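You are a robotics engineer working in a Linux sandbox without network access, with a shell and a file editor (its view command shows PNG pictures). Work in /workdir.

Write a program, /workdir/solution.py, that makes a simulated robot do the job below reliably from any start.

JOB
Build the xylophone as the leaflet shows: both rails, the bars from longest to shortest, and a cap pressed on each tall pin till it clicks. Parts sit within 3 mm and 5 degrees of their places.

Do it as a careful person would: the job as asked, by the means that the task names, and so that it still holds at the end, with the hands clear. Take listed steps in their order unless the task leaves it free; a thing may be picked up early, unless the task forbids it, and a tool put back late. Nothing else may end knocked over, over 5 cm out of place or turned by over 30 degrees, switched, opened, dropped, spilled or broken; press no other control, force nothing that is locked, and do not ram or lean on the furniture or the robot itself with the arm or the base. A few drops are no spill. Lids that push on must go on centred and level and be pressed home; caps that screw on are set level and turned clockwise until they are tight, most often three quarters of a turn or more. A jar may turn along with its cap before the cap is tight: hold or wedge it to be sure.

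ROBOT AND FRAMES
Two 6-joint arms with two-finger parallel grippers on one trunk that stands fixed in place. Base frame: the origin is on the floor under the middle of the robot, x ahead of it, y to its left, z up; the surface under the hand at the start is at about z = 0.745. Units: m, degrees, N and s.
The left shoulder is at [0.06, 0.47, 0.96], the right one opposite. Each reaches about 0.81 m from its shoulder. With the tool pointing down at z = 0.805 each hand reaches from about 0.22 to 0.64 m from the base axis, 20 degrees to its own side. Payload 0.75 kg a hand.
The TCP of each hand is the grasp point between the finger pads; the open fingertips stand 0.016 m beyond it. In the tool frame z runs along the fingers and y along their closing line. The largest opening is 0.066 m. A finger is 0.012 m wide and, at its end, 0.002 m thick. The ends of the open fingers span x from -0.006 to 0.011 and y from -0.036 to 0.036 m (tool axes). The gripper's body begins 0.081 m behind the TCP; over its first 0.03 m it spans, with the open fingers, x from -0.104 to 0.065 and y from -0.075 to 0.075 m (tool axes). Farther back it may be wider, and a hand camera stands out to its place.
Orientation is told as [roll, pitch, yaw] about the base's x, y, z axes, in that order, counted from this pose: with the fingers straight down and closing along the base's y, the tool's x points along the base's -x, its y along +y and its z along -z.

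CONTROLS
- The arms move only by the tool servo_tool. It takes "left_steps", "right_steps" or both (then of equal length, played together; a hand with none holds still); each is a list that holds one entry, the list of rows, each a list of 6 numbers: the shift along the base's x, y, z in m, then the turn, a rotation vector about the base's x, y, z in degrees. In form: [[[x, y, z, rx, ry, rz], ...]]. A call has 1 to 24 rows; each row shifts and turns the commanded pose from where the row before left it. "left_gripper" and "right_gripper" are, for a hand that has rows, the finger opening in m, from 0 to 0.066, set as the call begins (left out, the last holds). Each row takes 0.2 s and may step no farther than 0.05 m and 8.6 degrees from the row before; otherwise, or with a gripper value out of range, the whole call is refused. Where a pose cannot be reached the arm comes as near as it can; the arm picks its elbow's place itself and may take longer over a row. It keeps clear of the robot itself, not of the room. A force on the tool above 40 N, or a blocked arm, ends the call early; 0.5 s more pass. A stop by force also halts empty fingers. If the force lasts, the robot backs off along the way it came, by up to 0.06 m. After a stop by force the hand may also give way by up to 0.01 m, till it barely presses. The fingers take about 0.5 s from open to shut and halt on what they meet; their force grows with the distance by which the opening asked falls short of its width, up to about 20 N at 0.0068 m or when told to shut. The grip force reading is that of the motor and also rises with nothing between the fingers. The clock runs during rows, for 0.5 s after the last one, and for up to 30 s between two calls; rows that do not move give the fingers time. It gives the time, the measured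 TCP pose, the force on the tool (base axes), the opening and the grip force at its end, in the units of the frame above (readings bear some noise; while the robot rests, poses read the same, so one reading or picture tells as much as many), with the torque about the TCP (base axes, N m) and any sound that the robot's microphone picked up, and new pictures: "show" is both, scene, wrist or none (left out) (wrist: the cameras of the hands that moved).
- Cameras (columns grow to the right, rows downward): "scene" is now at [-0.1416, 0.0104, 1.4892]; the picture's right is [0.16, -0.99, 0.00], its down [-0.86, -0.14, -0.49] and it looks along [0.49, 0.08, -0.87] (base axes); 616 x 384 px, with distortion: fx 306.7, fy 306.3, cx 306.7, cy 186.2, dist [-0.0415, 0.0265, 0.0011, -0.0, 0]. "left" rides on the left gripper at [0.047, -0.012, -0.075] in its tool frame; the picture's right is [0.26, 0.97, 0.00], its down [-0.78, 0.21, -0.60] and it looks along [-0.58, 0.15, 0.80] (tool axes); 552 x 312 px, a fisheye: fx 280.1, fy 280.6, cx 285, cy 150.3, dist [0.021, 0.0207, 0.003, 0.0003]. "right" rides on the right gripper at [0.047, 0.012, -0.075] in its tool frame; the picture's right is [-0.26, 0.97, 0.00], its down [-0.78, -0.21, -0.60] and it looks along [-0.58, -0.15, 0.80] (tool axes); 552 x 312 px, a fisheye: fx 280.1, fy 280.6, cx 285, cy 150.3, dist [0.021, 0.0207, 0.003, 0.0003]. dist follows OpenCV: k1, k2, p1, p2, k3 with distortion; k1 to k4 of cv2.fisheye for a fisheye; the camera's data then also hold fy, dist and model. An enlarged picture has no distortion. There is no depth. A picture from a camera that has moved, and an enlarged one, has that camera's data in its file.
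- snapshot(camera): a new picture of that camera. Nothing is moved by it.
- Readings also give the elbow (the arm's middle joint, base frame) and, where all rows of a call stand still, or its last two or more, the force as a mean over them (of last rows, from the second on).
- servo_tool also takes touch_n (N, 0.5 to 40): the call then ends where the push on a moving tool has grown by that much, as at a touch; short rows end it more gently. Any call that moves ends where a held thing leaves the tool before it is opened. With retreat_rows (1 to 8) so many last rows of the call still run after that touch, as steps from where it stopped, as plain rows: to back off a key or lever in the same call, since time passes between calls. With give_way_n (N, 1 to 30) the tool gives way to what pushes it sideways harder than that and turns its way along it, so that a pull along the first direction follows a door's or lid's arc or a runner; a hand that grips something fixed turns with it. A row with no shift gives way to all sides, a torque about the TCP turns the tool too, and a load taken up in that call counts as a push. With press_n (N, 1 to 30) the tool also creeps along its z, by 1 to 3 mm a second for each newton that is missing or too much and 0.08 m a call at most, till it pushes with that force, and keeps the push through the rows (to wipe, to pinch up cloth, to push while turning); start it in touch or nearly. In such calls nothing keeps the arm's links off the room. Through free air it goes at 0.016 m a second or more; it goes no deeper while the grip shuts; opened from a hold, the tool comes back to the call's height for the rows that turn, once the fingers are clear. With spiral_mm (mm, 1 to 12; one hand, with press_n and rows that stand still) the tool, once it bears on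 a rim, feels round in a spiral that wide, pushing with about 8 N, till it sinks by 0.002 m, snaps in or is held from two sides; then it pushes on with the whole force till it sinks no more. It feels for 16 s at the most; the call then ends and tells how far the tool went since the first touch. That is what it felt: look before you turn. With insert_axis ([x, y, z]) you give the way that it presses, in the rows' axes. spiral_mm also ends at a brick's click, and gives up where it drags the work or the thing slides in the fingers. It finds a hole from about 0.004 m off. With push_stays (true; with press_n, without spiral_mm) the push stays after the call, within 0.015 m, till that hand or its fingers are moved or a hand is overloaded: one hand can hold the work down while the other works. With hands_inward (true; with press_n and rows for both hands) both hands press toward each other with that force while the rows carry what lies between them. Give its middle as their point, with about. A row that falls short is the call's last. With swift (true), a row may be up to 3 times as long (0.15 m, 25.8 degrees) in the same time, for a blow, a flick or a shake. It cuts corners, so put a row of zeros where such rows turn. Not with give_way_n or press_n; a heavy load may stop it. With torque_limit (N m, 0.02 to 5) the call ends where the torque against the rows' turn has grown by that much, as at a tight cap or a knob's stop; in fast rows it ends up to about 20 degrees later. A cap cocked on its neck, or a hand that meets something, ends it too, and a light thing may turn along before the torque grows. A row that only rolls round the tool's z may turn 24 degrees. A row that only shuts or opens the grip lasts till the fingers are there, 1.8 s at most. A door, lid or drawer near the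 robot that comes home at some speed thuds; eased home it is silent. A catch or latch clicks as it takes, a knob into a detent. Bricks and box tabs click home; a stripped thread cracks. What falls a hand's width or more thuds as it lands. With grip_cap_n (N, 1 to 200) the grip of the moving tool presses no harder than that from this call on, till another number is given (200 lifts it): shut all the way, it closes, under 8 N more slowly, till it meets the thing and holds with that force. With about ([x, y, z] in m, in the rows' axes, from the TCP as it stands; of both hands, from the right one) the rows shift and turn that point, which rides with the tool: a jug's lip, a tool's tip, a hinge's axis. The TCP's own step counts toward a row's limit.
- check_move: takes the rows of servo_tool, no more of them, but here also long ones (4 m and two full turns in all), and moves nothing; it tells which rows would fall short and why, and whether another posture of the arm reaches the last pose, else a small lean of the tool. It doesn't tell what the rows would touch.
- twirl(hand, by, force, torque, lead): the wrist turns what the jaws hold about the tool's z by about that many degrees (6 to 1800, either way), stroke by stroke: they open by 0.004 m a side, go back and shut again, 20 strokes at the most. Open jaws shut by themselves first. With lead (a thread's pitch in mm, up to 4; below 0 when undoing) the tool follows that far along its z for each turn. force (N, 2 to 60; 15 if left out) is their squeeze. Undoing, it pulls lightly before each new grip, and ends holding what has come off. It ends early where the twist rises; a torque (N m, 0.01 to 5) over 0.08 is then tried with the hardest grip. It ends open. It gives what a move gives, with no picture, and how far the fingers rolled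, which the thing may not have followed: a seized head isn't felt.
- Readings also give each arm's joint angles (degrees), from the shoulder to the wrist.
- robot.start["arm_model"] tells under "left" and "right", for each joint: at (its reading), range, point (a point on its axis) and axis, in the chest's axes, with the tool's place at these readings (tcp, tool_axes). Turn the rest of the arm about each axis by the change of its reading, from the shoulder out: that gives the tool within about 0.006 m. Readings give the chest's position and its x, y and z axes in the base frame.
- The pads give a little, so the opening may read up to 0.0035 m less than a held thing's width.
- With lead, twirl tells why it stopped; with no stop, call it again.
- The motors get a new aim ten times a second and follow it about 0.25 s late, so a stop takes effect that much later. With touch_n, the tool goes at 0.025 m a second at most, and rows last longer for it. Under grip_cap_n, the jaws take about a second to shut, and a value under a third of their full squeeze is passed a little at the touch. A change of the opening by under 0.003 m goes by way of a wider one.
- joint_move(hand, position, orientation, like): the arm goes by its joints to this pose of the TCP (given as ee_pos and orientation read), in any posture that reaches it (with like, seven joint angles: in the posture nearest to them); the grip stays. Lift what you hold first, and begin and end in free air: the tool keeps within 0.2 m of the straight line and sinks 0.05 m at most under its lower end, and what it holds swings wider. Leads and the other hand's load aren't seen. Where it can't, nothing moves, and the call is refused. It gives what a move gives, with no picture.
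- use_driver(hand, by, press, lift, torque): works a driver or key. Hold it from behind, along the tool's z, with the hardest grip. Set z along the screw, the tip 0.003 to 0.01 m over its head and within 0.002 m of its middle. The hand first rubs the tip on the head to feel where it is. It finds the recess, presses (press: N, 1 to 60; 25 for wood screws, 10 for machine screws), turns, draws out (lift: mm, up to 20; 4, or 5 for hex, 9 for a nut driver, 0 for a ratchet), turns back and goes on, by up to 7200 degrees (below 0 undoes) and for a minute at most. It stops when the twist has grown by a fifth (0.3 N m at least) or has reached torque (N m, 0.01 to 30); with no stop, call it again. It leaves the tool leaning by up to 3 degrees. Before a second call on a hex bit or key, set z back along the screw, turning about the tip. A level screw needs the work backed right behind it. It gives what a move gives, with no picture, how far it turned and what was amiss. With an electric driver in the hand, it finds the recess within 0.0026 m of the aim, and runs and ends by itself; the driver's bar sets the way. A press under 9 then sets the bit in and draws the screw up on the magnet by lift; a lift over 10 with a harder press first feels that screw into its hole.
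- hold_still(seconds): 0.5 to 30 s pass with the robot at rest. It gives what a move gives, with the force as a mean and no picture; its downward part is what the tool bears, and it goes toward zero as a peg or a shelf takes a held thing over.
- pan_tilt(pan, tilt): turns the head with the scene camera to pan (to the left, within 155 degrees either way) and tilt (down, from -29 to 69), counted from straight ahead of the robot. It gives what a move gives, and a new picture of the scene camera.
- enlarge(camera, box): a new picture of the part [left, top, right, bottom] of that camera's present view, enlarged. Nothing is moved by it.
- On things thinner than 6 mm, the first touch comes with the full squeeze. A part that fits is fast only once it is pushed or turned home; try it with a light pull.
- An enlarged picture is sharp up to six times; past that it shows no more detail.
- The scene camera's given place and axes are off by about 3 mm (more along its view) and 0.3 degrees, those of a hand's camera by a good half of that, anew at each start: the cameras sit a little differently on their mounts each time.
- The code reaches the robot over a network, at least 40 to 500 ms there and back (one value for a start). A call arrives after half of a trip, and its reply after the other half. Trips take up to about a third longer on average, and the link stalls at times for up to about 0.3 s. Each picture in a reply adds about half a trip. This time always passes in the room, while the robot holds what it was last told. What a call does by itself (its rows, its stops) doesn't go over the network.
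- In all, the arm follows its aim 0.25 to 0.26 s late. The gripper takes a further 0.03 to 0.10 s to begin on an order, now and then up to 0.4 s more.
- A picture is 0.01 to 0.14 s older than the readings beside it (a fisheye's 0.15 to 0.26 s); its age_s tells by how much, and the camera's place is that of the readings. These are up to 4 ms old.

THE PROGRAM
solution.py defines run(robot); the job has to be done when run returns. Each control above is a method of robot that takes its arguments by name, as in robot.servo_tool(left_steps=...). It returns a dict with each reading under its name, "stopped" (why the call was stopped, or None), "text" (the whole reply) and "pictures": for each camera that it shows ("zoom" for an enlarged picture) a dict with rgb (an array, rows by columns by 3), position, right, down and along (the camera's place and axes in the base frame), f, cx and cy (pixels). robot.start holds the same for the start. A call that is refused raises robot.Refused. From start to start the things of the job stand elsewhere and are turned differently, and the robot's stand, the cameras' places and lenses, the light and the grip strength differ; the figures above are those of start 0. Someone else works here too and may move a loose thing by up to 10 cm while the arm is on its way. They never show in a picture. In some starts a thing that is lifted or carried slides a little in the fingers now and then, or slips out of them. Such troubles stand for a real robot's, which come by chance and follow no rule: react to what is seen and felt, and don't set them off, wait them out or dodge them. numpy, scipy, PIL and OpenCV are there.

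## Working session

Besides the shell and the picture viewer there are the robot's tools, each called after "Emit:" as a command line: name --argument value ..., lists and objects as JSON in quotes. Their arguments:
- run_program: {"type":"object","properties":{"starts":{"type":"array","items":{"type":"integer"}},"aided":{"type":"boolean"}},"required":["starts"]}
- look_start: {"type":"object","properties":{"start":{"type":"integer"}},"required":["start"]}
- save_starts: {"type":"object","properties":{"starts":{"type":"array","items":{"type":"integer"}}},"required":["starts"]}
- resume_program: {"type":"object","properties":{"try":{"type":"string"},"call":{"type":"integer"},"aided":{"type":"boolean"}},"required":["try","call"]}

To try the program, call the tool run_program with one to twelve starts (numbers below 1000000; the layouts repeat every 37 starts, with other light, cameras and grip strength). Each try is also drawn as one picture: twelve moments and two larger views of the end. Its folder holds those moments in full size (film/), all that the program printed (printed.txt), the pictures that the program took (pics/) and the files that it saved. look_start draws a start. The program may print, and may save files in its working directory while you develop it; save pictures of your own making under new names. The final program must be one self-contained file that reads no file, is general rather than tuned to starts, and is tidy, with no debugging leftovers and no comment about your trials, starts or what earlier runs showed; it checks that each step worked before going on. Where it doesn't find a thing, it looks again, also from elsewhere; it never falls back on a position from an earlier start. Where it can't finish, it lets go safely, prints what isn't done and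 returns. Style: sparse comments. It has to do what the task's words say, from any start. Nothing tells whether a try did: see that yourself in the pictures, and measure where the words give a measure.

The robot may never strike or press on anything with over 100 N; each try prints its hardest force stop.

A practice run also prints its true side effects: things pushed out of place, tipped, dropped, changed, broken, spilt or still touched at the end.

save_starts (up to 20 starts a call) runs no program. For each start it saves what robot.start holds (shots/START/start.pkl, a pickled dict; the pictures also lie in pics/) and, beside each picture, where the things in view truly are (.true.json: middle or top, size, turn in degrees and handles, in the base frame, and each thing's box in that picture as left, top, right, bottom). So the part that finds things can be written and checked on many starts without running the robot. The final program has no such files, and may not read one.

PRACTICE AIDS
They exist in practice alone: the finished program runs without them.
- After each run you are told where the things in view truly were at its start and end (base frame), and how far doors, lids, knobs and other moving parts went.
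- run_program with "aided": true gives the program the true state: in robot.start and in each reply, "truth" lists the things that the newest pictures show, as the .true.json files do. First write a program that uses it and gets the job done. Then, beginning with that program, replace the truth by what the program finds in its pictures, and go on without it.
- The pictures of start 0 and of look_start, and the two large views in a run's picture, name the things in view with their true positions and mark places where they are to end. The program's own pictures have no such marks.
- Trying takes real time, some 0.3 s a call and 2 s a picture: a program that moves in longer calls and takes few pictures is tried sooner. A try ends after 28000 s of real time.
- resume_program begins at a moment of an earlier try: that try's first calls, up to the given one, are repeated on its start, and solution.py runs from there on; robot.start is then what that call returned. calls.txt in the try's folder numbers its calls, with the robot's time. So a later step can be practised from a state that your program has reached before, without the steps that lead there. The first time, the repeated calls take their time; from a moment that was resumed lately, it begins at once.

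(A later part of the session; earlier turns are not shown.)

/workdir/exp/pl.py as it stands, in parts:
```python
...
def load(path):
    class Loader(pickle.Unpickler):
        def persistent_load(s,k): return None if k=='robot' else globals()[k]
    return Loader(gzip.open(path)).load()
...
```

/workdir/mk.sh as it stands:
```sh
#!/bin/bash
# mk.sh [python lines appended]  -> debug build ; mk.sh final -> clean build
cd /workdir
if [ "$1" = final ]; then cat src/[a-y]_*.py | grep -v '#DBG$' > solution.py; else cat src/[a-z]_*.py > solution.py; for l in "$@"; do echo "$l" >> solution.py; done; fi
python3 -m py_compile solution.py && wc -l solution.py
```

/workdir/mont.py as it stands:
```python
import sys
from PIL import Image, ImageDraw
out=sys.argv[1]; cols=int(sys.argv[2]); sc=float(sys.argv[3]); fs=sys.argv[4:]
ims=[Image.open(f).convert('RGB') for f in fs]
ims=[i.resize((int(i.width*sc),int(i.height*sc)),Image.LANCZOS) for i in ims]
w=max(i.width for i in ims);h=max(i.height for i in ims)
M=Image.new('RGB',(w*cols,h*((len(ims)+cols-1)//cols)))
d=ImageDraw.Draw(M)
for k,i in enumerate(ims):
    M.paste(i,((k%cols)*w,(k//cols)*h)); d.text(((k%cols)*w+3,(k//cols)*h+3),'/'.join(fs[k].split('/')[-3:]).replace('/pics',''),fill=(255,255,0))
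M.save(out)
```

```bash
cd /workdir; sed -n 270,520p src/h_job*
```

```text
                return
            draw(arm.picture("close"), "no click", (gripped(arm), self.part.shapes))  #DBG
            self.back_off()
            arm.line(self.beside())
        raise Trouble("a cap does not click home")


# ---------------------------------------------------------------- the job

class Job:
    def __init__(self, robot):
        self.robot, self.table = robot, Table()
        self.arms = [Arm(robot, "left"), Arm(robot, "right")]
        self.out, self.calibrated = list(self.arms), []
        self.cleared, self.last, self.pulls = set(), None, 0

    def drive_to(self, arm, T, gap=None):
        for _ in range(3):
            way = route(arm, T, self.table.ground(arm.part))
            if way is None:
                say("  no route")  #DBG
                above = pose([0.42, 0.2 * arm.side, 0.92], lean_rotation(-40 * DEG * arm.side, 15 * DEG))
                arm.drive(route(arm, above, self.table.ground(arm.part)) or [arm.q])
            elif arm.drive(way, gap=gap):
                say("travel", arm.name, len(way), offset(arm.tool(), T) * U)  #DBG
                return
        raise Trouble(f"the {arm.name} arm does not get there")

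    def park(self, but=None):
        for arm in [arm for arm in self.out if arm is not but]:
            self.drive_to(arm, pose([0.22, 0.52 * arm.side, 1.1], DOWN))
            self.out.remove(arm)

    def travel(self, arm, T, gap=None):
        self.park(but=arm)
        self.out = [arm]
        self.drive_to(arm, T, gap)

    def survey(self):
        self.park()
        table, view = self.table, panorama(self.robot, 50)
        if table.mat is None:
            table.first_look(view)
        view.T = shifted(view.told, table.head_error)
        table.look(view)
        say("survey", len(table.loose()), "loose;", len(table.caps), "caps", [p.name for p in table.rails + table.bars if p.T is None])  #DBG
        draw(view, "survey", (pose(), table.scenery()))  #DBG

    def calibrate(self, arm):
        """Learns the arm's errors from looks at the kit in several postures."""
        if arm in self.calibrated:
            return
        seen = 0
        for x, y, z, azimuth, lean in ((0.45, 0.08, 0.9, 0, 30), (0.47, 0.14, 0.88, -100, 25), (0.43, 0.1, 0.88, 70, 20),
                                       (0.45, 0.12, 0.93, -40, 25), (0.45, 0.2, 0.93, 30, 25)):
            self.travel(arm, pose([x, y * arm.side, z], lean_rotation(azimuth * DEG * arm.side, lean * DEG)), 0.05)
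            view = arm.picture("wide")
            if not seen:
                f = arm.find_fingers(arm.picture("middle"))
                say("fingers", f.share, f.count, arm.eye[:3, 3] / MM)  #DBG
                view.T = arm.tool() @ arm.eye
            seen += orient(self.table, arm, view, coarse=True)
            if seen == 3:
                self.calibrated.append(arm)
                return
        raise Trouble(f"the {arm.name} hand's camera does not find the kit")

    def close_in(self, arm, T):
        """Lowers the open fingers to the pose T."""
        arm.line(shifted(T, approach(T) * 0.012), step=0.008)
        arm.settle(shifted(T, approach(T) * 0.010), within=MM, tries=2)
        arm.line(T, step=0.005)
        miss = arm.settle(T, within=0.9 * MM, tries=2)
        say("  at grip", miss / MM, offset(T, arm.tool()) * U)  #DBG
        if miss > 2.5 * MM:
            raise Trouble("the fingers are stopped on their way down")

    def pick(self, move):
        """Takes the part up; False if it lies otherwise than planned."""
        arm, part, grip = move.arm, move.part, move.grip
        cap, aim_at = part.kind == "cap", move.start @ grip["open"]
        self.travel(arm, shifted(aim_at, approach(aim_at) * HOVER), move.gap)
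        part.T = T = see_loose(self.table, arm, part, move.start)
        if cap and move.skewed:
            T = pose(part.middle() - EZ * CAP_H / 2, move.start[:3, :3])
        change = offset(move.start, T)
        if np.linalg.norm(change[:3]) > (0.006 if move.cost < 4 else 0.003) or np.linalg.norm(change[3:]) > 7 * DEG:
            return False
        self.close_in(arm, T @ grip["open"])
        for _ in range(2):
            arm.grip(0)
            say("  gripped", arm.gap / MM, offset(T @ grip["open"], arm.tool()) * U)  #DBG
            if -3.6 * MM < arm.gap - grip["width"] < (4 if move.skewed else 1.5) * MM:
                break
        else:
            arm.grip(move.gap)
            raise Trouble(f"the fingers missed {part.name}")
        held = inv(arm.tool()) @ T @ grip["open"] @ inv(grip["shut"])
        arm.part, arm.width, arm.held = part, arm.gap, shifted(held, EY * (inv(grip["shut"]) - held)[1, 3] * cap)
        arm.line(shifted(arm.tool(), approach(arm.tool()) * 0.02), step=0.007)
        if not cap:
            view = arm.picture("middle")
            see_held(arm, view)
            draw(view, "held", (gripped(arm), part.shapes))  #DBG
        return True

    def release(self, arm, extra):
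        gap, arm.part = arm.width + extra, None
        arm.grip(gap)
        arm.line(shifted(arm.tool(), approach(arm.tool()) * HOVER), step=0.007)

    def put_down(self, move, look=True):
        arm, part = move.arm, move.part
        self.travel(arm, shifted(move.end, EZ * 0.016) @ inv(arm.held))
        if look:
            view = arm.picture("wide")
            if part.kind != "cap":
                see_held(arm, view)
            orient(self.table, arm, view)
        arm.line(shifted(move.end, EZ * 0.004) @ inv(arm.held), step=0.005)
        arm.line(move.end @ inv(arm.held), step=0.002, loaded=True)
        say("  put down", offset(move.end, gripped(arm)) * U)  #DBG
        self.release(arm, 0.012)
        part.T = move.settled

    def mount(self, move):
        table, arm, part = self.table, move.arm, move.part
        seating = Seating(table, move)
        if part.kind == "cap":
            self.travel(arm, shifted(seating.beside(), EZ * 0.006))
            seating.look("wide", 4)
            seating.one_hole()
        else:
            self.travel(arm, seating.stance(seating.rises[0] + 0.016))
            seating.look("wide", 4)
            seating.two_holes()
        self.release(arm, 0.007)
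        part.T, seated = seating.check()
        part.on = seating.seat if seated else None
        shift = np.linalg.norm(apply(seating.base, table.base.body) - apply(table.base.T, table.base.body), axis=1).max()
        say("  base shift", shift / MM)  #DBG
        table.move_base(seating.base if shift > 0.004 else table.base.T)

    def draw_base_in(self):
        """Pulls one end of the base a little nearer by a dowel, so that the far rail's seat comes into reach."""
        table, pull, options = self.table, -0.032 * EX, []
        for end in (-1, 1):
            knob = new_cap(table.base.T @ pose(dowel("walnut", end)))
            for arm, (ways, cost, starts, gaps) in Planner(table, self.arms, knob).here.items():
                far = np.linalg.norm(apply(table.base.T, dowel("maple", end)) - arm.shoulder)
                options.append((far + 0.005 * cost[0], arm, starts[0] @ ways[0]["open"], gaps[0]))
        if not options or self.pulls == 2:
            raise Trouble("the base is out of reach")
        self.pulls += 1
        _, arm, T, gap = min(options, key=lambda option: option[0])
        self.calibrate(arm)
        self.travel(arm, shifted(T, EZ * HOVER), gap)
        T = see_base(table, arm, arm.picture("wide"), table.base.T, 4) @ inv(table.base.T) @ T
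        self.close_in(arm, T)
        arm.grip(0)
        goal = shifted(T, pull)
        for _ in range(4):
            if apply(arm.tool(), PAD)[0] > apply(goal, PAD)[0] + 0.003:
                arm.line(goal, step=0.004)
                say("  pulled", offset(T, arm.tool()) * U, arm.gap / MM)  #DBG
        arm.drive([arm.q])
        arm.width = arm.gap
        self.release(arm, 0.012)
        self.survey()

    def let_go(self, arm):
        """Lifts the hand clear, and lays down what it holds."""
        if arm.part is None and arm.gap < 0.01:
            arm.grip(0.014)
        if arm.tool()[2, 3] < MAT + 0.08:
            arm.line(shifted(arm.tool(), approach(arm.tool()) * 0.03), step=0.007)
        if arm.part:
            part = arm.part
            part.T = gripped(arm)
            move = Planner(self.table, [arm], part).to_ground(arm)
            if move:
                self.put_down(move, look=False)
            else:
                drop = self.table.ground(part).room(apply(part.T, part.body), 0)
                arm.line(shifted(arm.tool(), -EZ * drop), step=0.005, loaded=True)
                self.release(arm, 0.012)
            part.T = None

    def next_move(self):
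        table, arms = self.table, self.arms
        due = next((part for part in table.rails + table.bars if part.on is None), None)
        if due is None:
            side = self.out[0].side if self.out else 1
            caps = sorted((cap for cap in table.loose()), key=lambda cap: (cap is not self.last, -side * cap.T[1, 3]))
            return next(filter(None, (plan(table, arms, cap, table.seats_for(cap)) for cap in caps)), None)
        if due.T is None:
            return None
        for part in table.loose():
            if part is not due and part.T.tobytes() not in self.cleared:
                move = in_the_way(table, arms, part) and plan(table, arms, part, table.seats_for(part), park=True)
                if move:
                    return move
                self.cleared.add(part.T.tobytes())
        if due is table.rails[0] and not seat_in_reach(table, arms, due):
            self.draw_base_in()
            return self.next_move()
        return plan(table, arms, due, table.seats_for(due))

    def step(self):
        move = self.next_move()
        if move is None:
            raise Trouble("the next part is not found or not in reach")
        say("MOVE", move.part.name, describe(move))  #DBG
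        self.calibrate(move.arm)
        self.last = move.part
        if self.pick(move):
            self.put_down(move) if move.seat is None else self.mount(move)

    def build(self):
        troubles, steps = 0, 0
        stale = self.table.mat is None
        while self.table.free_pins() and troubles < 6 and steps < 70:
            try:
                if stale:
                    for arm in self.out:
                        self.let_go(arm)
                    self.survey()
                    stale = False
                checkpoint(self)  #DBG
                steps += 1
                self.step()
            except Trouble as trouble:
                say("TROUBLE", trouble)  #DBG
                troubles, stale = troubles + 1, True
        for arm in self.out:
            self.let_go(arm)
        self.park()
        say("DONE" if not self.table.free_pins() else "FAILED", "troubles", troubles, "steps", steps)  #DBG


def run(robot):
    Job(robot).build()
```

```bash
cd /workdir; ./mk.sh; nproc; free -m
```

```text
1884 solution.py
2
               total        used        free      shared  buff/cache   available
Mem:            3987         361        3394          13         453        3625
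Swap:              0           0           0
```

Emit:
run_program --starts '[0,5,9,2]'

```text
start 0: the program ran to its end; ended at 755 s after 475 calls; force stops 0; side effects: none; picture: runs/023_start0/film.png
truly, at the start (base frame, m): xylophone base middle [0.535, -0.02, 0.772], turned -90.0 degrees; walnut pin rail middle [0.365, -0.02, 0.776], turned -90.0 degrees; maple pin rail middle [0.418, -0.02, 0.771], turned -90.0 degrees; longest padauk bar middle [0.62, 0.287, 0.762], turned 65.0 degrees; second padauk bar middle [0.481, 0.276, 0.762], turned -90.0 degrees; third padauk bar middle [0.538, 0.273, 0.762], turned -90.0 degrees; fourth padauk bar middle [0.424, 0.269, 0.762], turned -90.0 degrees; fifth padauk bar middle [0.573, -0.36, 0.762], turned 79.0 degrees; sixth padauk bar middle [0.393, -0.408, 0.762], turned -12.0 degrees; seventh padauk bar middle [0.667, -0.332, 0.758], turned 122.0 degrees; shortest padauk bar middle [0.481, -0.294, 0.762], turned -90.0 degrees; pin cap middle [0.36, 0.184, 0.763], turned -157.0 degrees; pin cap middle [0.306, 0.03, 0.763], turned 110.0 degrees; pin cap middle [0.319, 0.14, 0.763], turned 66.0 degrees; pin cap middle [0.421, 0.389, 0.752], turned -180.0 degrees; pin cap middle [0.326, -0.05, 0.763], turned -55.0 degrees
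truly, at the end (base frame, m): xylophone base middle [0.536, -0.019, 0.772], turned -90.0 degrees; walnut pin rail middle [0.494, -0.019, 0.794], turned -87.0 degrees; maple pin rail middle [0.577, -0.019, 0.789], turned -93.0 degrees; longest padauk bar middle [0.536, 0.128, 0.8], turned 0.0 degrees; second padauk bar middle [0.536, 0.086, 0.8], turned -1.0 degrees; third padauk bar middle [0.536, 0.045, 0.8], turned 0.0 degrees; fourth padauk bar middle [0.536, 0.002, 0.8], turned -180.0 degrees; fifth padauk bar middle [0.536, -0.039, 0.8], turned 0.0 degrees; sixth padauk bar middle [0.536, -0.081, 0.8], turned -180.0 degrees; seventh padauk bar middle [0.536, -0.124, 0.8], turned 180.0 degrees; shortest padauk bar middle [0.379, -0.109, 0.762], turned 180.0 degrees; pin cap middle [0.36, 0.184, 0.763], turned -157.0 degrees; pin cap middle [0.306, 0.03, 0.763], turned 110.0 degrees; pin cap middle [0.319, 0.14, 0.763], turned 67.0 degrees; pin cap middle [0.421, 0.389, 0.752], turned -180.0 degrees; pin cap middle [0.326, -0.05, 0.763], turned -55.0 degrees

start 5: the program ran to its end; ended at 411 s after 272 calls; force stops 0; side effects: none; picture: runs/023_start5/film.png
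truly, at the start (base frame, m): xylophone base middle [0.535, -0.02, 0.772], turned -90.0 degrees; walnut pin rail middle [0.365, -0.02, 0.776], turned -90.0 degrees; maple pin rail middle [0.418, -0.02, 0.771], turned -90.0 degrees; longest padauk bar middle [0.632, 0.372, 0.762], turned -78.0 degrees; second padauk bar middle [0.481, 0.276, 0.762], turned -90.0 degrees; third padauk bar middle [0.474, 0.407, 0.757], turned 14.0 degrees; fourth padauk bar middle [0.327, 0.248, 0.762], turned -94.0 degrees; fifth padauk bar middle [0.538, -0.305, 0.762], turned -90.0 degrees; sixth padauk bar middle [0.427, -0.332, 0.762], turned -176.0 degrees; seventh padauk bar middle [0.654, -0.337, 0.76], turned 136.0 degrees; shortest padauk bar middle [0.36, -0.44, 0.759], turned -141.0 degrees; pin cap middle [0.326, -0.069, 0.763], turned -138.0 degrees; pin cap middle [0.289, 0.039, 0.752], turned -94.0 degrees; pin cap middle [0.437, 0.332, 0.763], turned 159.0 degrees; pin cap middle [0.408, 0.279, 0.763], turned -50.0 degrees; pin cap middle [0.569, -0.405, 0.763], turned 69.0 degrees
truly, at the end (base frame, m): xylophone base middle [0.535, -0.02, 0.772], turned -90.0 degrees; walnut pin rail middle [0.493, -0.02, 0.794], turned -87.0 degrees; maple pin rail middle [0.577, -0.02, 0.789], turned -93.0 degrees; longest padauk bar middle [0.535, 0.128, 0.8], turned 0.0 degrees; second padauk bar middle [0.535, 0.085, 0.8], turned 0.0 degrees; third padauk bar middle [0.535, 0.043, 0.8], turned 180.0 degrees; fourth padauk bar middle [0.534, 0.001, 0.8], turned 180.0 degrees; fifth padauk bar middle [0.535, -0.041, 0.8], turned -180.0 degrees; sixth padauk bar middle [0.427, -0.332, 0.762], turned -176.0 degrees; seventh padauk bar middle [0.654, -0.337, 0.76], turned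 136.0 degrees; shortest padauk bar middle [0.36, -0.44, 0.759], turned -141.0 degrees; pin cap middle [0.326, -0.069, 0.763], turned -138.0 degrees; pin cap middle [0.289, 0.039, 0.752], turned -94.0 degrees; pin cap middle [0.437, 0.332, 0.763], turned 159.0 degrees; pin cap middle [0.408, 0.279, 0.763], turned -50.0 degrees; pin cap middle [0.663, -0.245, 0.752], turned -104.0 degrees

start 9: the program ran to its end; ended at 877 s after 476 calls; force stops 2, the hardest at 46 N; side effects: none; picture: runs/023_start9/film.png
truly, at the start (base frame, m): xylophone base middle [0.535, 0.03, 0.772], turned -90.0 degrees; walnut pin rail middle [0.325, 0.014, 0.776], turned 80.0 degrees; maple pin rail middle [0.418, 0.03, 0.771], turned -90.0 degrees; longest padauk bar middle [0.595, 0.33, 0.762], turned -90.0 degrees; second padauk bar middle [0.328, 0.398, 0.762], turned -88.0 degrees; third padauk bar middle [0.521, 0.371, 0.762], turned -79.0 degrees; fourth padauk bar middle [0.424, 0.319, 0.762], turned -90.0 degrees; fifth padauk bar middle [0.538, -0.255, 0.762], turned -90.0 degrees; sixth padauk bar middle [0.408, -0.402, 0.751], turned 174.0 degrees; seventh padauk bar middle [0.651, -0.278, 0.76], turned 134.0 degrees; shortest padauk bar middle [0.481, -0.244, 0.762], turned -90.0 degrees; pin cap middle [0.386, 0.138, 0.763], turned 2.0 degrees; pin cap middle [0.484, 0.24, 0.763], turned -4.0 degrees; pin cap middle [0.383, 0.412, 0.763], turned -20.0 degrees; pin cap middle [0.661, 0.287, 0.752], turned 61.0 degrees; pin cap middle [0.408, -0.345, 0.763], turned 62.0 degrees
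truly, at the end (base frame, m): xylophone base middle [0.537, 0.031, 0.772], turned -91.0 degrees; walnut pin rail middle [0.495, 0.032, 0.794], turned 92.0 degrees; maple pin rail middle [0.578, 0.031, 0.789], turned -94.0 degrees; longest padauk bar middle [0.538, 0.178, 0.8], turned -1.0 degrees; second padauk bar middle [0.537, 0.136, 0.8], turned 179.0 degrees; third padauk bar middle [0.537, 0.095, 0.8], turned 179.0 degrees; fourth padauk bar middle [0.537, 0.053, 0.8], turned -1.0 degrees; fifth padauk bar middle [0.535, 0.01, 0.8], turned 178.0 degrees; sixth padauk bar middle [0.528, -0.018, 0.806], turned -3.0 degrees; seventh padauk bar middle [0.653, -0.278, 0.76], turned 133.0 degrees; shortest padauk bar middle [0.481, -0.244, 0.762], turned -90.0 degrees; pin cap middle [0.386, 0.138, 0.763], turned 1.0 degrees; pin cap middle [0.484, 0.24, 0.763], turned -4.0 degrees; pin cap middle [0.383, 0.412, 0.763], turned -20.0 degrees; pin cap middle [0.661, 0.287, 0.752], turned 61.0 degrees; pin cap middle [0.408, -0.345, 0.763], turned 62.0 degrees

start 2: the program ran to its end; ended at 733 s after 480 calls; force stops 2, the hardest at 45 N; side effects: none; picture: runs/023_start2/film.png
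truly, at the start (base frame, m): xylophone base middle [0.542, -0.016, 0.772], turned -91.0 degrees; walnut pin rail middle [0.372, -0.014, 0.776], turned -91.0 degrees; maple pin rail middle [0.424, -0.045, 0.771], turned 84.0 degrees; longest padauk bar middle [0.605, 0.283, 0.762], turned -91.0 degrees; second padauk bar middle [0.491, 0.281, 0.762], turned -91.0 degrees; third padauk bar middle [0.548, 0.276, 0.762], turned -91.0 degrees; fourth padauk bar middle [0.422, 0.388, 0.762], turned 97.0 degrees; fifth padauk bar middle [0.579, -0.399, 0.762], turned -178.0 degrees; sixth padauk bar middle [0.426, -0.311, 0.762], turned -85.0 degrees; seventh padauk bar middle [0.676, -0.306, 0.758], turned -151.0 degrees; shortest padauk bar middle [0.382, -0.433, 0.758], turned -161.0 degrees; pin cap middle [0.311, 0.14, 0.763], turned 76.0 degrees; pin cap middle [0.359, 0.213, 0.763], turned 140.0 degrees; pin cap middle [0.286, 0.284, 0.752], turned -163.0 degrees; pin cap middle [0.341, 0.343, 0.763], turned -95.0 degrees; pin cap middle [0.296, -0.352, 0.752], turned 90.0 degrees
truly, at the end (base frame, m): xylophone base middle [0.546, -0.016, 0.772], turned -90.0 degrees; walnut pin rail middle [0.504, -0.016, 0.794], turned -88.0 degrees; maple pin rail middle [0.587, -0.016, 0.789], turned 87.0 degrees; longest padauk bar middle [0.547, 0.131, 0.8], turned 0.0 degrees; second padauk bar middle [0.547, 0.089, 0.8], turned -1.0 degrees; third padauk bar middle [0.546, 0.047, 0.8], turned -1.0 degrees; fourth padauk bar middle [0.546, 0.004, 0.8], turned 180.0 degrees; fifth padauk bar middle [0.545, -0.038, 0.8], turned 180.0 degrees; sixth padauk bar middle [0.546, -0.079, 0.8], turned 179.0 degrees; seventh padauk bar middle [0.677, -0.306, 0.758], turned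 -151.0 degrees; shortest padauk bar middle [0.382, -0.433, 0.758], turned -161.0 degrees; pin cap middle [0.311, 0.14, 0.763], turned 76.0 degrees; pin cap middle [0.359, 0.213, 0.763], turned 140.0 degrees; pin cap middle [0.286, 0.284, 0.752], turned -163.0 degrees; pin cap middle [0.341, 0.343, 0.763], turned -95.0 degrees; pin cap middle [0.296, -0.352, 0.752], turned 90.0 degrees
```

```bash
cd /workdir; for s in 0 5 9 2; do echo == $s; grep -E 'MOVE|TROUBLE|!!|DONE|FAILED|END|no route|Error|survey ' runs/023_start$s/log.txt | cut -c1-170; done
```

```text
== 0
survey 18 loose; 8 caps []
MOVE the maple rail right from 0.418,-0.023,0.756 t1 to seat u-91 z9 l30 c0 gap30 call13 t14
MOVE the walnut rail left from 0.365,-0.023,0.756 t1 to seat u-91 z9 l30 c0 gap30 call58 t120
MOVE bar 1 left from 0.620,0.284,0.756 t0 to seat u0 z9 l30 c0 gap38 call95 t191
MOVE bar 2 left from 0.481,0.273,0.756 t0 to seat u0 z9 l30 c0 gap38 call122 t228
MOVE bar 3 left from 0.538,0.269,0.756 t0 to seat u0 z9 l30 c0 gap38 call148 t271
MOVE bar 4 left from 0.424,0.266,0.756 t0 to seat u0 z9 l34 c0 gap38 call174 t314
TROUBLE bar 4 is not where it was
survey 13 loose; 8 caps []
MOVE bar 4 left from 0.416,0.200,0.756 t0 to seat u0 z9 l30 c0 gap38 call190 t337
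MOVE bar 5 right from 0.574,-0.363,0.756 t0 to seat u0 z9 l30 c0 gap38 call212 t371
MOVE bar 6 right from 0.394,-0.411,0.756 t0 to seat u0 z9 l30 c0 gap38 call239 t412
MOVE bar 7 right from 0.667,-0.335,0.751 t9 to 0.38,-0.02,90 u0 z9 l34 c4 gap38 call281 t478 skew0,8
MOVE bar 7 right from 0.379,-0.023,0.756 t0 to seat u0 z9 l30 c0 gap38 call298 t508
MOVE bar 8 right from 0.482,-0.297,0.756 t0 to seat u0 z9 l30 c0 gap38 call338 t556
TROUBLE the base is not where it was
survey 9 loose; 8 caps []
MOVE bar 8 right from 0.380,-0.113,0.756 t1 to seat u0 z9 l30 c0 gap38 call370 t606
TROUBLE the base is not where it was
survey 9 loose; 8 caps []
MOVE bar 8 right from 0.380,-0.114,0.756 t1 to seat u0 z9 l30 c0 gap38 call400 t644
TROUBLE the base is not where it was
survey 9 loose; 8 caps []
MOVE bar 8 right from 0.380,-0.112,0.756 t1 to seat u0 z9 l30 c0 gap38 call429 t683
TROUBLE the base is not where it was
survey 9 loose; 8 caps []
MOVE bar 8 right from 0.379,-0.113,0.756 t1 to seat u0 z9 l30 c0 gap38 call457 t720
TROUBLE the base is not where it was
FAILED troubles 6 steps 16
END calls 475 clock 755.00 real 1189.49 cpu 84.02
== 5
survey 17 loose; 8 caps ['bar 6']
MOVE the maple rail right from 0.417,-0.022,0.756 t0 to seat u-91 z9 l30 c0 gap30 call12 t12
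MOVE the walnut rail left from 0.364,-0.022,0.757 t0 to seat u-91 z9 l30 c0 gap30 call50 t108
MOVE bar 1 left from 0.630,0.370,0.756 t0 to seat u0 z9 l30 c0 gap38 call86 t178
MOVE bar 2 left from 0.480,0.275,0.756 t0 to seat u0 z9 l30 c0 gap38 call109 t210
MOVE bar 3 left from 0.475,0.405,0.750 t10 to seat u0 z9 l30 c0 gap38 call152 t274
MOVE bar 4 left from 0.326,0.246,0.756 t0 to seat u0 z9 l30 c0 gap38 call175 t310
MOVE bar 5 right from 0.538,-0.308,0.756 t0 to seat u0 z9 l30 c0 gap38 call200 t344
TROUBLE the next part is not found or not in reach
survey 10 loose; 8 caps ['bar 6']
TROUBLE the next part is not found or not in reach
survey 10 loose; 8 caps ['bar 6']
TROUBLE the next part is not found or not in reach
survey 10 loose; 8 caps ['bar 6']
TROUBLE the next part is not found or not in reach
survey 10 loose; 8 caps ['bar 6']
TROUBLE the next part is not found or not in reach
survey 10 loose; 8 caps ['bar 6']
TROUBLE the next part is not found or not in reach
FAILED troubles 6 steps 13
END calls 272 clock 409.10 real 664.11 cpu 72.33
== 9
survey 18 loose; 8 caps []
MOVE the maple rail left from 0.422,0.025,0.756 t0 to seat u-91 z9 l30 c0 gap30 call13 t14
TROUBLE the maple rail is not seen in the fingers
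survey 17 loose; 7 caps []
MOVE the maple rail left from 0.383,0.023,0.756 t0 to seat u-91 z9 l30 c0 gap30 call54 t135
MOVE the walnut rail left from 0.329,0.009,0.756 t1 to seat u-91 z9 l30 c0 gap30 call105 t226
MOVE bar 1 left from 0.597,0.325,0.756 t0 to seat u0 z9 l30 c0 gap38 call154 t301
MOVE bar 2 left from 0.330,0.392,0.756 t0 to seat u0 z9 l30 c0 gap38 call189 t362
MOVE bar 3 left from 0.523,0.366,0.756 t0 to seat u0 z9 l30 c0 gap38 call212 t398
MOVE bar 4 left from 0.426,0.314,0.756 t0 to seat u0 z9 l30 c0 gap38 call250 t460
MOVE bar 5 right from 0.543,-0.261,0.756 t0 to seat u-12 z9 l30 c1 gap38 call278 t517
MOVE bar 6 right from 0.414,-0.408,0.745 t0 to seat u0 z9 l30 c0 gap38 call324 t620
   !! stopped in row 3 (right hand): the force on the tool passed its limit at 46 N (the readings are from after the stop); the commanded pose is now the measured one Non
TROUBLE bar 6 does not go onto its pins
   !! stopped in row 6 (right hand): the force on the tool passed its limit at 40 N (the readings are from after the stop); the commanded pose is now the measured one Non
survey 10 loose; 8 caps ['bar 6']
TROUBLE the next part is not found or not in reach
survey 10 loose; 8 caps ['bar 6']
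TROUBLE the next part is not found or not in reach
survey 10 loose; 8 caps ['bar 6']
TROUBLE the next part is not found or not in reach
survey 10 loose; 8 caps ['bar 6']
TROUBLE the next part is not found or not in reach
FAILED troubles 6 steps 13
END calls 476 clock 871.00 real 1619.57 cpu 84.98
== 2
survey 18 loose; 8 caps []
MOVE the maple rail right from 0.428,-0.048,0.756 t0 to seat u-91 z9 l30 c0 gap30 call13 t13
TROUBLE the maple rail does not go onto its pins
survey 17 loose; 8 caps ['bar 7']
MOVE the maple rail right from 0.410,-0.020,0.756 t0 to seat u-104 z9 l18 c3 gap23 call122 t199
   !! stopped in row 4 (right hand): the force on the tool passed its limit at 45 N (the readings are from after the stop); the commanded pose is now the measured one Non
TROUBLE the fingers are stopped on their way down
survey 18 loose; 8 caps []
MOVE the maple rail right from 0.408,-0.020,0.755 t1 to seat u-104 z9 l25 c2 gap23 call143 t228
   !! stopped in row 1 (right hand): the force on the tool passed its limit at 40 N (the readings are from after the stop); the commanded pose is now the measured one Non
TROUBLE the fingers are stopped on their way down
survey 18 loose; 8 caps []
MOVE the maple rail right from 0.408,-0.020,0.756 t1 to seat u-104 z9 l25 c2 gap23 call164 t255
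MOVE the walnut rail left from 0.377,-0.017,0.756 t0 to seat u-91 z9 l30 c0 gap30 call193 t291
MOVE bar 1 left from 0.608,0.280,0.756 t0 to seat u0 z9 l30 c0 gap38 call257 t396
MOVE bar 2 left from 0.494,0.277,0.756 t0 to seat u0 z9 l30 c0 gap38 call286 t433
TROUBLE bar 2 is not where it was
survey 15 loose; 8 caps []
MOVE bar 2 left from 0.509,0.303,0.756 t0 to seat u0 z9 l30 c0 gap38 call302 t456
MOVE bar 3 left from 0.551,0.273,0.756 t0 to seat u0 z9 l30 c0 gap38 call329 t497
MOVE bar 4 left from 0.424,0.384,0.754 t7 to seat u0 z9 l30 c0 gap38 call362 t545
MOVE bar 5 right from 0.587,-0.403,0.756 t0 to seat u0 z9 l25 c1 gap38 call410 t620
MOVE bar 6 right from 0.432,-0.314,0.756 t0 to seat u0 z9 l30 c0 gap38 call437 t661
MOVE bar 7 right from 0.657,-0.301,0.775 t0 to seat u0 z9 l30 c0 gap38 call463 t704
TROUBLE bar 7 is not where it was
survey 9 loose; 8 caps ['bar 7']
TROUBLE the next part is not found or not in reach
FAILED troubles 6 steps 14
END calls 480 clock 731.00 real 1188.88 cpu 91.11
```

```bash
cd /workdir; awk '/MOVE bar 7 right from 0.379/,/MOVE bar 8 right from 0.380,-0.113/' runs/023_start0/log.txt | cut -c1-200
```

```text
MOVE bar 7 right from 0.379,-0.023,0.756 t0 to seat u0 z9 l30 c0 gap38 call298 t508
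travel right 3 [-1.0 -0.0 1.2 0.3 -0.3 0.3]
orient 0.81 152 [-1.3 -0.4 -0.6 0.2 -1.2 0.1] True
sight bar 7 0.99 109 0.41 hol:1.00 red:0.99 [0.3 -1.2 0.7 0.9 0.0 -0.2]
  pic 66 sight bar 7
  at grip 1.78 [0.9 1.5 0.2 -0.2 0.2 0.0]
  gripped 25.10 [1.3 1.0 0.7 -0.2 0.3 -0.2]
held 0.92 124 0.42 hol:0.88 red:0.93 [0.2 -0.9 0.4 0.7 -0.5 0.1] gap 25.10
  pic 67 held
travel right 41 [0.5 -0.3 -1.4 -0.1 0.1 -0.3]
held 0.90 78 0.34 hol:0.67 red:0.98 [-0.1 0.1 -0.4 -0.2 -0.1 -0.1] gap 25.10
base 0.68 68 0.42 bra:0.83 gre:0.88 hol:1.00 map:0.00 wal:1.00 woo:0.96 [-0.0 1.0 1.1 -0.0 -0.0 0.4] sd [0.5 0.6 1.5 0.5]
  pic 68 base
  misses [0.0 -0.9 33.2 0.0 -1.7 33.3]
  hover 0.88 [-0.7 0.3 23.1 -0.7 -0.0 22.8]
held 0.87 117 0.44 hol:0.71 red:0.92 [-0.1 -0.1 0.2 0.4 -0.0 -0.0] gap 25.10
base 0.65 105 0.57 bra:0.86 gre:0.86 hol:1.00 map:0.02 wal:0.00 woo:0.95 [-0.2 0.2 0.9 -0.0 -0.1 -0.0] sd [0.3 0.3 0.7 0.3]
  pic 69 base
  misses [-0.4 0.2 22.8 -0.4 -0.2 22.5]
  hover 0.46 [-0.4 0.2 22.8 -0.4 -0.2 22.5]
  thread [4.9 3.6 12.1 4.9 4.0 14.1]
  stir 0.00 [4.9 3.4 12.2 4.8 4.0 14.0]
  stir 1.20 [5.0 3.7 12.2 5.0 4.0 13.9]
  stir 2.00 [4.6 2.8 12.1 4.5 3.0 13.9]
  stir 3.00 [4.8 2.8 11.9 4.7 3.3 13.7]
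held 0.87 115 0.50 hol:0.67 red:0.94 [0.2 -0.0 0.4 0.6 7.9 -0.1] gap 25.10
base 0.60 107 0.57 bra:0.81 gre:0.71 hol:1.00 map:0.02 wal:0.00 woo:0.97 [0.0 0.2 0.0 0.0 -0.1 -0.1] sd [0.3 0.3 0.6 0.3]
  pic 70 base
  misses [4.0 2.6 17.8 3.5 3.2 9.7]
  hover 0.79 [-0.5 -0.6 23.7 -0.5 -0.4 23.6]
held 0.89 116 0.45 hol:0.67 red:0.96 [0.1 -0.0 0.0 0.3 0.2 0.0] gap 25.10
base 0.63 98 0.55 bra:0.79 gre:0.90 hol:0.79 map:0.05 wal:0.00 woo:0.97 [-0.9 -0.1 0.4 -0.0 -0.0 0.1] sd [0.3 0.3 0.7 0.2]
  pic 71 base
  misses [0.4 -0.3 23.5 0.4 -0.0 23.1]
  hover 0.69 [0.4 -0.3 23.5 0.4 -0.0 23.1]
  thread [1.1 0.5 1.0 1.1 0.3 0.9]
held 0.81 106 0.50 hol:0.42 red:0.94 [-0.1 0.0 0.0 0.2 -0.1 -0.0] gap 25.10
base 0.61 114 0.55 bra:0.79 gre:0.72 hol:0.84 map:0.08 wal:0.00 woo:1.00 [0.3 0.1 -0.5 0.0 -0.0 -0.0] sd [0.3 0.3 0.4 0.2]
  pic 72 base
  misses [0.7 0.5 1.5 0.7 0.3 1.5]
check 0.80 87 hol:0.42 red:0.91 [1.3 0.3 0.2 1.3 0.3 0.5]
  pic 73 check
  base shift 3.30
MOVE bar 8 right from 0.482,-0.297,0.756 t0 to seat u0 z9 l30 c0 gap38 call338 t556
travel right 34 [-0.4 1.3 0.2 -0.2 -0.1 0.3]
orient 0.80 118 [1.6 0.3 0.0 0.3 1.8 -0.1] True
sight bar 8 1.00 106 0.43 hol:1.00 red:1.00 [-0.3 1.6 0.3 1.3 0.2 0.1]
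  pic 74 sight bar 8
  at grip 0.38 [0.4 0.2 -0.5 0.1 -0.1 -0.0]
  gripped 25.10 [1.1 0.2 0.0 0.1 0.1 -0.3]
held 0.87 111 0.37 hol:0.67 red:0.94 [0.5 -0.2 -0.0 0.7 -0.5 0.2] gap 25.10
  pic 75 held
travel right 41 [0.3 0.2 -0.6 -0.1 0.0 0.3]
held 0.87 73 0.34 hol:0.62 red:0.97 [-0.0 0.1 -0.3 -0.0 -0.1 -0.1] gap 25.10
base 0.36 13 0.38 map:0.00 wal:1.00 woo:0.85 [0.3 0.1 0.2 0.0 -0.0 0.1] sd [0.7 0.8 2.0 0.8]
  pic 76 base
TROUBLE the base is not where it was
travel right 15 [0.0 -0.7 0.7 0.2 0.1 0.2]
  put down [0.4 1.3 0.5 0.4 -0.2 0.1]
travel right 26 [-0.2 -0.7 -0.2 0.4 -0.0 0.1]
survey 9 loose; 8 caps []
  pic 77 survey
MOVE bar 8 right from 0.380,-0.113,0.756 t1 to seat u0 z9 l30 c0 gap38 call370 t606
```

```bash
cd /workdir; R=runs/023_start0; python3 mont.py /tmp/m.png 3 1 $R/d068.jpg $R/d069.jpg $R/d070.jpg $R/d072.jpg $R/d075.jpg $R/d076.jpg
```

```text
(no output)
```

View /tmp/m.png

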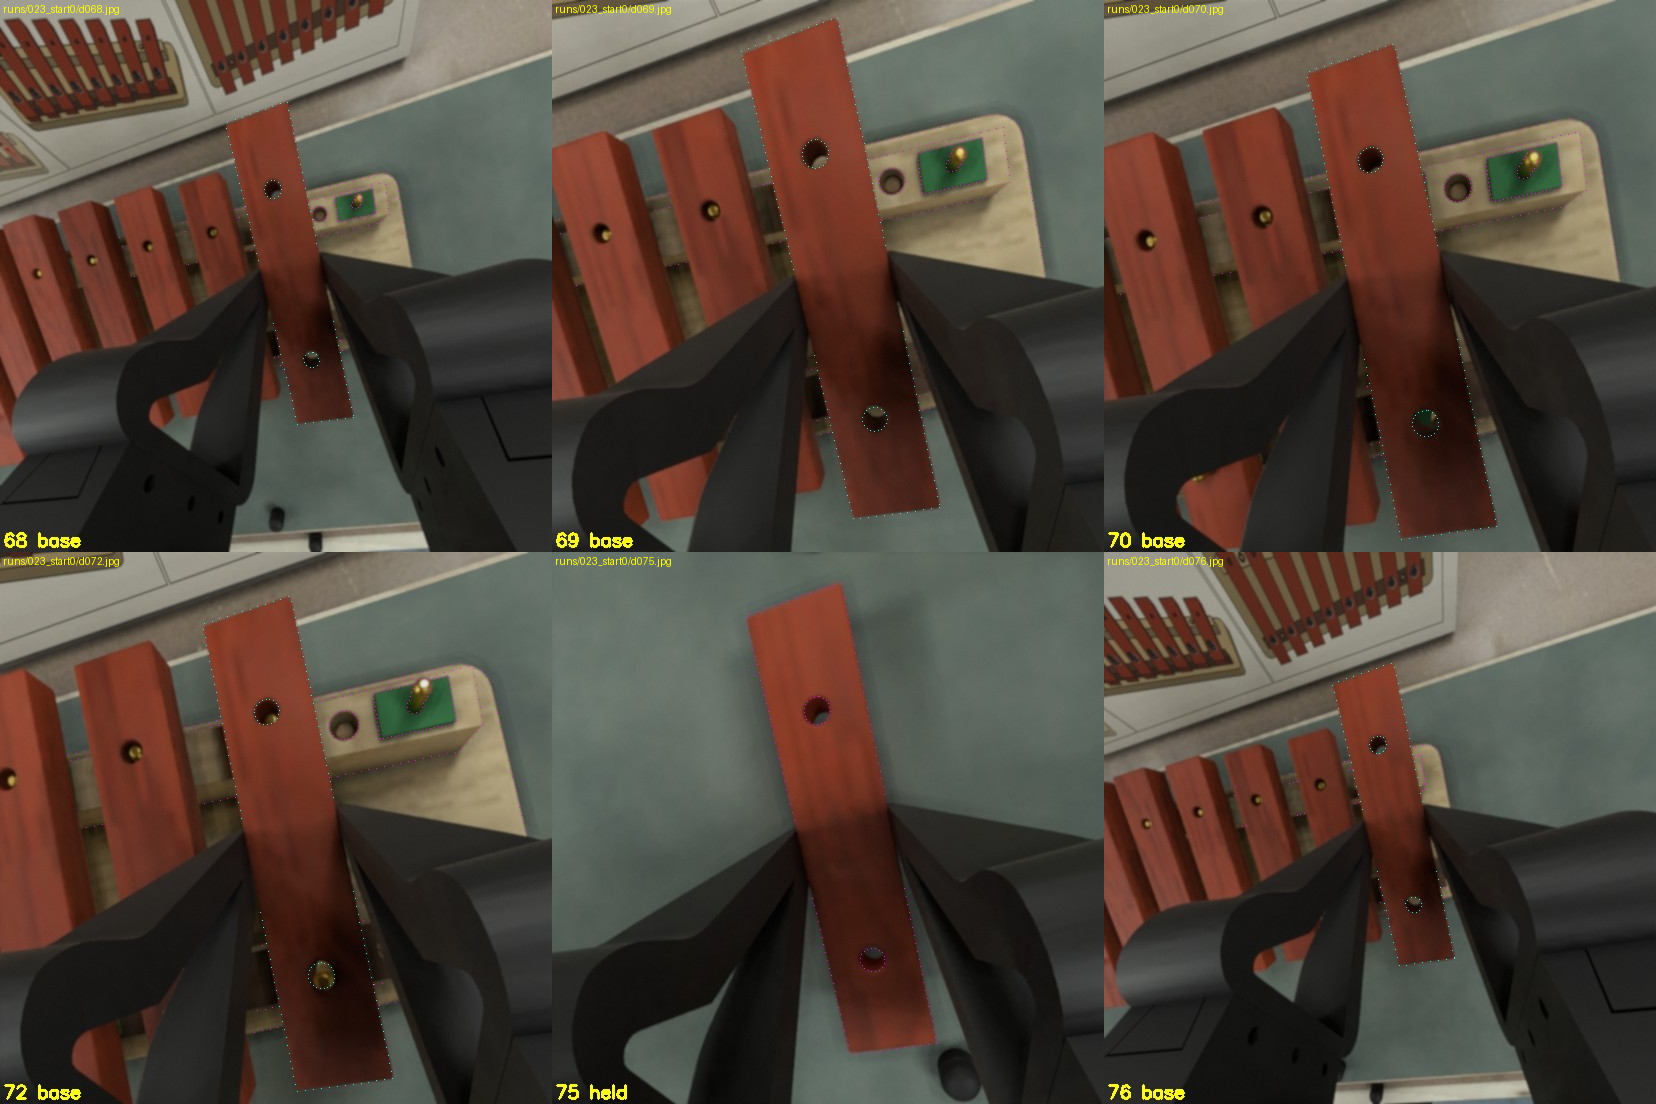

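```bash
cd /workdir; for s in 0 5 9 2; do echo == $s; awk '/MOVE/{printf "\n%s %s %s %s: ", $2,$3,$4,$5} /  thread/{gsub(/  thread /,""); printf "T%s ", $0} /  sway/{printf "S "} /  stir/{printf "s "}' runs/023_start$s/log.txt | cut -c1-420; echo; done
```

```text
== 0

the maple rail right: T[0.4 -1.4 12.3 0.3 -3.5 16.2] s s s s T[-0.2 0.5 1.1 -0.2 0.4 2.5] T[-0.1 0.5 0.0 -0.1 -0.1 0.6] 
the walnut rail left: T[0.1 0.9 2.3 0.1 1.0 2.0] s 
bar 1 left from: T[-0.3 -0.1 3.3 -0.3 -0.8 3.5] s 
bar 2 left from: T[0.0 0.2 0.9 0.0 -0.1 1.0] 
bar 3 left from: T[0.9 -1.3 2.1 0.9 -1.0 2.6] s 
bar 4 left from: 
bar 4 left from: T[0.1 -0.1 -0.9 0.1 0.1 -0.6] 
bar 5 right from: T[-0.3 0.4 2.6 -0.3 0.4 3.2] s 
bar 6 right from: T[3.7 1.3 12.6 3.7 1.5 13.9] s s s s S T[6.9 3.6 11.4 6.9 3.9 12.9] s s s s T[-0.2 0.7 2.3 -0.2 0.6 1.9] s 
bar 7 right from: 
bar 7 right from: T[4.9 3.6 12.1 4.9 4.0 14.1] s s s s T[1.1 0.5 1.0 1.1 0.3 0.9] 
bar 8 right from: 
bar 8 right from: 
bar 8 right from: 
bar 8 right from: 
bar 8 right from: 

== 5

the maple rail right: T[-1.4 -0.3 -0.6 -1.4 -0.3 -0.3] 
the walnut rail left: T[-0.3 0.2 2.5 -0.3 -0.1 3.2] s 
bar 1 left from: T[0.4 -1.2 1.3 0.4 -0.5 1.6] 
bar 2 left from: T[5.2 -2.6 13.7 5.2 -2.7 16.2] s s s s T[-1.1 -0.0 2.2 -1.2 -0.3 2.1] s 
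bar 3 left from: T[-0.7 0.4 1.2 -0.7 0.4 1.2] 
bar 4 left from: T[3.0 -2.1 12.8 3.0 -1.9 14.6] s s s 
bar 5 right from: T[-0.1 -0.5 0.1 -0.1 -0.5 0.3] 

== 9

the maple rail left: 
the maple rail left: T[3.3 4.9 14.4 3.2 4.8 18.3] s s s s T[1.0 1.3 13.5 1.0 0.0 16.2] s s s s T[0.5 -0.1 2.2 0.5 -0.0 2.2] s 
the walnut rail left: T[0.7 1.9 12.7 0.7 1.3 15.6] s s s s T[0.5 1.7 13.1 0.4 1.2 16.9] s s s s T[-0.9 0.1 1.2 -0.9 1.4 1.8] 
bar 1 left from: T[6.1 -4.6 13.2 6.0 -5.2 15.7] s s s s T[0.8 -0.2 0.4 0.8 -0.5 0.7] 
bar 2 left from: T[-1.4 0.6 1.1 -1.4 0.6 0.9] 
bar 3 left from: T[4.0 -4.1 13.6 3.9 -4.8 16.1] s s s s T[0.1 0.4 1.1 0.1 0.6 0.9] 
bar 4 left from: T[3.8 -1.8 13.5 3.8 -2.2 15.3] s s 
bar 5 right from: T[-0.6 1.0 5.2 -0.6 0.8 5.5] s 
bar 6 right from: T[2.8 2.7 12.5 2.8 2.6 13.8] s s s s S T[5.5 2.4 11.1 5.5 2.8 12.7] s s s s S T[3.5 1.2 9.5 3.5 1.1 10.2] s s s s T[1.1 0.1 3.9 1.1 -0.2 4.7] s s s s T[1.8 1.0 3.7 1.8 0.7 4.5] s s s s T[0.7 -0.3 4.4 0.7 -0.1 5.1] s s s s T[1.3 0.1 3.7 1.3 0.0 4.2] s s s s T[2.8 3.9 13.6 2.8 4.8 15.3] s s s s T[-0.0 0.8 12.9 -0.0 1.2 13.6] s s s s S T[0.5 5.3 16.1 0.4 6.1 18.3] s s s s 

== 2

the maple rail right: T[1.2 -2.0 12.8 1.2 -0.1 15.0] s s s s T[3.9 -3.2 12.8 3.8 -4.0 18.4] s s s s T[3.1 -3.9 13.6 3.1 -3.9 17.9] s s s s T[4.6 -2.4 13.1 4.6 -2.7 20.0] s s s s 
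the maple rail right: 
the maple rail right: 
the maple rail right: T[0.7 -1.1 5.3 0.7 0.6 6.5] s 
the walnut rail left: T[1.1 1.2 12.3 1.1 1.1 15.3] s s s s T[0.7 1.3 12.3 0.7 0.2 15.0] s s s s T[0.1 0.4 0.5 0.1 0.7 1.7] 
bar 1 left from: T[0.2 -0.7 3.2 0.2 -1.2 3.6] s 
bar 2 left from: 
bar 2 left from: T[0.6 0.2 0.8 0.6 -0.2 0.9] 
bar 3 left from: T[-0.3 0.2 0.9 -0.3 -0.2 1.1] 
bar 4 left from: T[5.2 -4.8 13.5 5.2 -5.1 15.8] s s s s T[1.0 0.2 5.3 1.0 0.4 5.3] s s s s T[0.4 -0.4 2.7 0.4 -0.1 2.5] s 
bar 5 right from: T[-0.4 0.5 4.1 -0.4 0.6 4.4] s s s 
bar 6 right from: T[0.7 -0.2 1.5 0.6 -0.5 1.8] 
bar 7 right from: 
```

```bash
cd /workdir; ls shots shots/* | head -30; python3 -c "
import json,glob
f=glob.glob('shots/0/pics/*scene.true.json')[0]; d=json.load(open(f)); print(json.dumps(d)[:900])"; ls exp; grep -l truth exp/*.py | head; ls runs/023_start0 | head -20
```

```text
shots:
0
1
10
11
12
13
14
15
16
17
18
19
2
3
4
5
6
7
8
9

shots/0:
pics
start.pkl

shots/1:
pics
start.pkl

{"time_s": 0.0, "things": [{"name": "xylophone base", "centre": [0.535, -0.02, 0.772], "size": [0.36, 0.147, 0.032], "yaw": -90.0, "tilt": 0, "foot_top_z": [0.756, 0.788], "box": [291, 92, 410, 138]}, {"name": "walnut pin rail", "centre": [0.365, -0.02, 0.776], "size": [0.332, 0.018, 0.04], "yaw": -90.0, "tilt": 0, "foot_top_z": [0.756, 0.796], "box": [288, 147, 406, 173]}, {"name": "maple pin rail", "centre": [0.418, -0.02, 0.771], "size": [0.332, 0.018, 0.031], "yaw": -90.0, "tilt": 0, "foot_top_z": [0.756, 0.787], "box": [292, 135, 406, 158]}, {"name": "longest padauk bar", "centre": [0.62, 0.287, 0.762], "size": [0.176, 0.026, 0.012], "yaw": 65.0, "tilt": 0, "foot_top_z": [0.756, 0.768], "box": [240, 74, 284, 102]}, {"name": "second padauk bar", "centre": [0.481, 0.276, 0.762], "size":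 [0.169, 0.026, 0.012], "yaw": -90.0, "tilt": 0, "foot_top_z": [0.756, 0.768], "box": [228, 111, 282
cal1.py
cal2.py
cal3.py
caps.py
dev.py
e1.py
e2.py
e3.py
e4.py
e5.py
e6.py
e7.py
e8.py
e9.py
fing.py
fing2.py
job0.py
lib0.py
ortho.py
pl.py
s6.py
show.py
stiff.py
stiff2.py
stiff3.py
sv.py
exp/job0.py
exp/sv.py
calls.txt
d001.jpg
d002.jpg
d003.jpg
d004.jpg
d005.jpg
d006.jpg
d007.jpg
d008.jpg
d009.jpg
d010.jpg
d011.jpg
d012.jpg
d013.jpg
d014.jpg
d015.jpg
d016.jpg
d017.jpg
d018.jpg
d019.jpg
```

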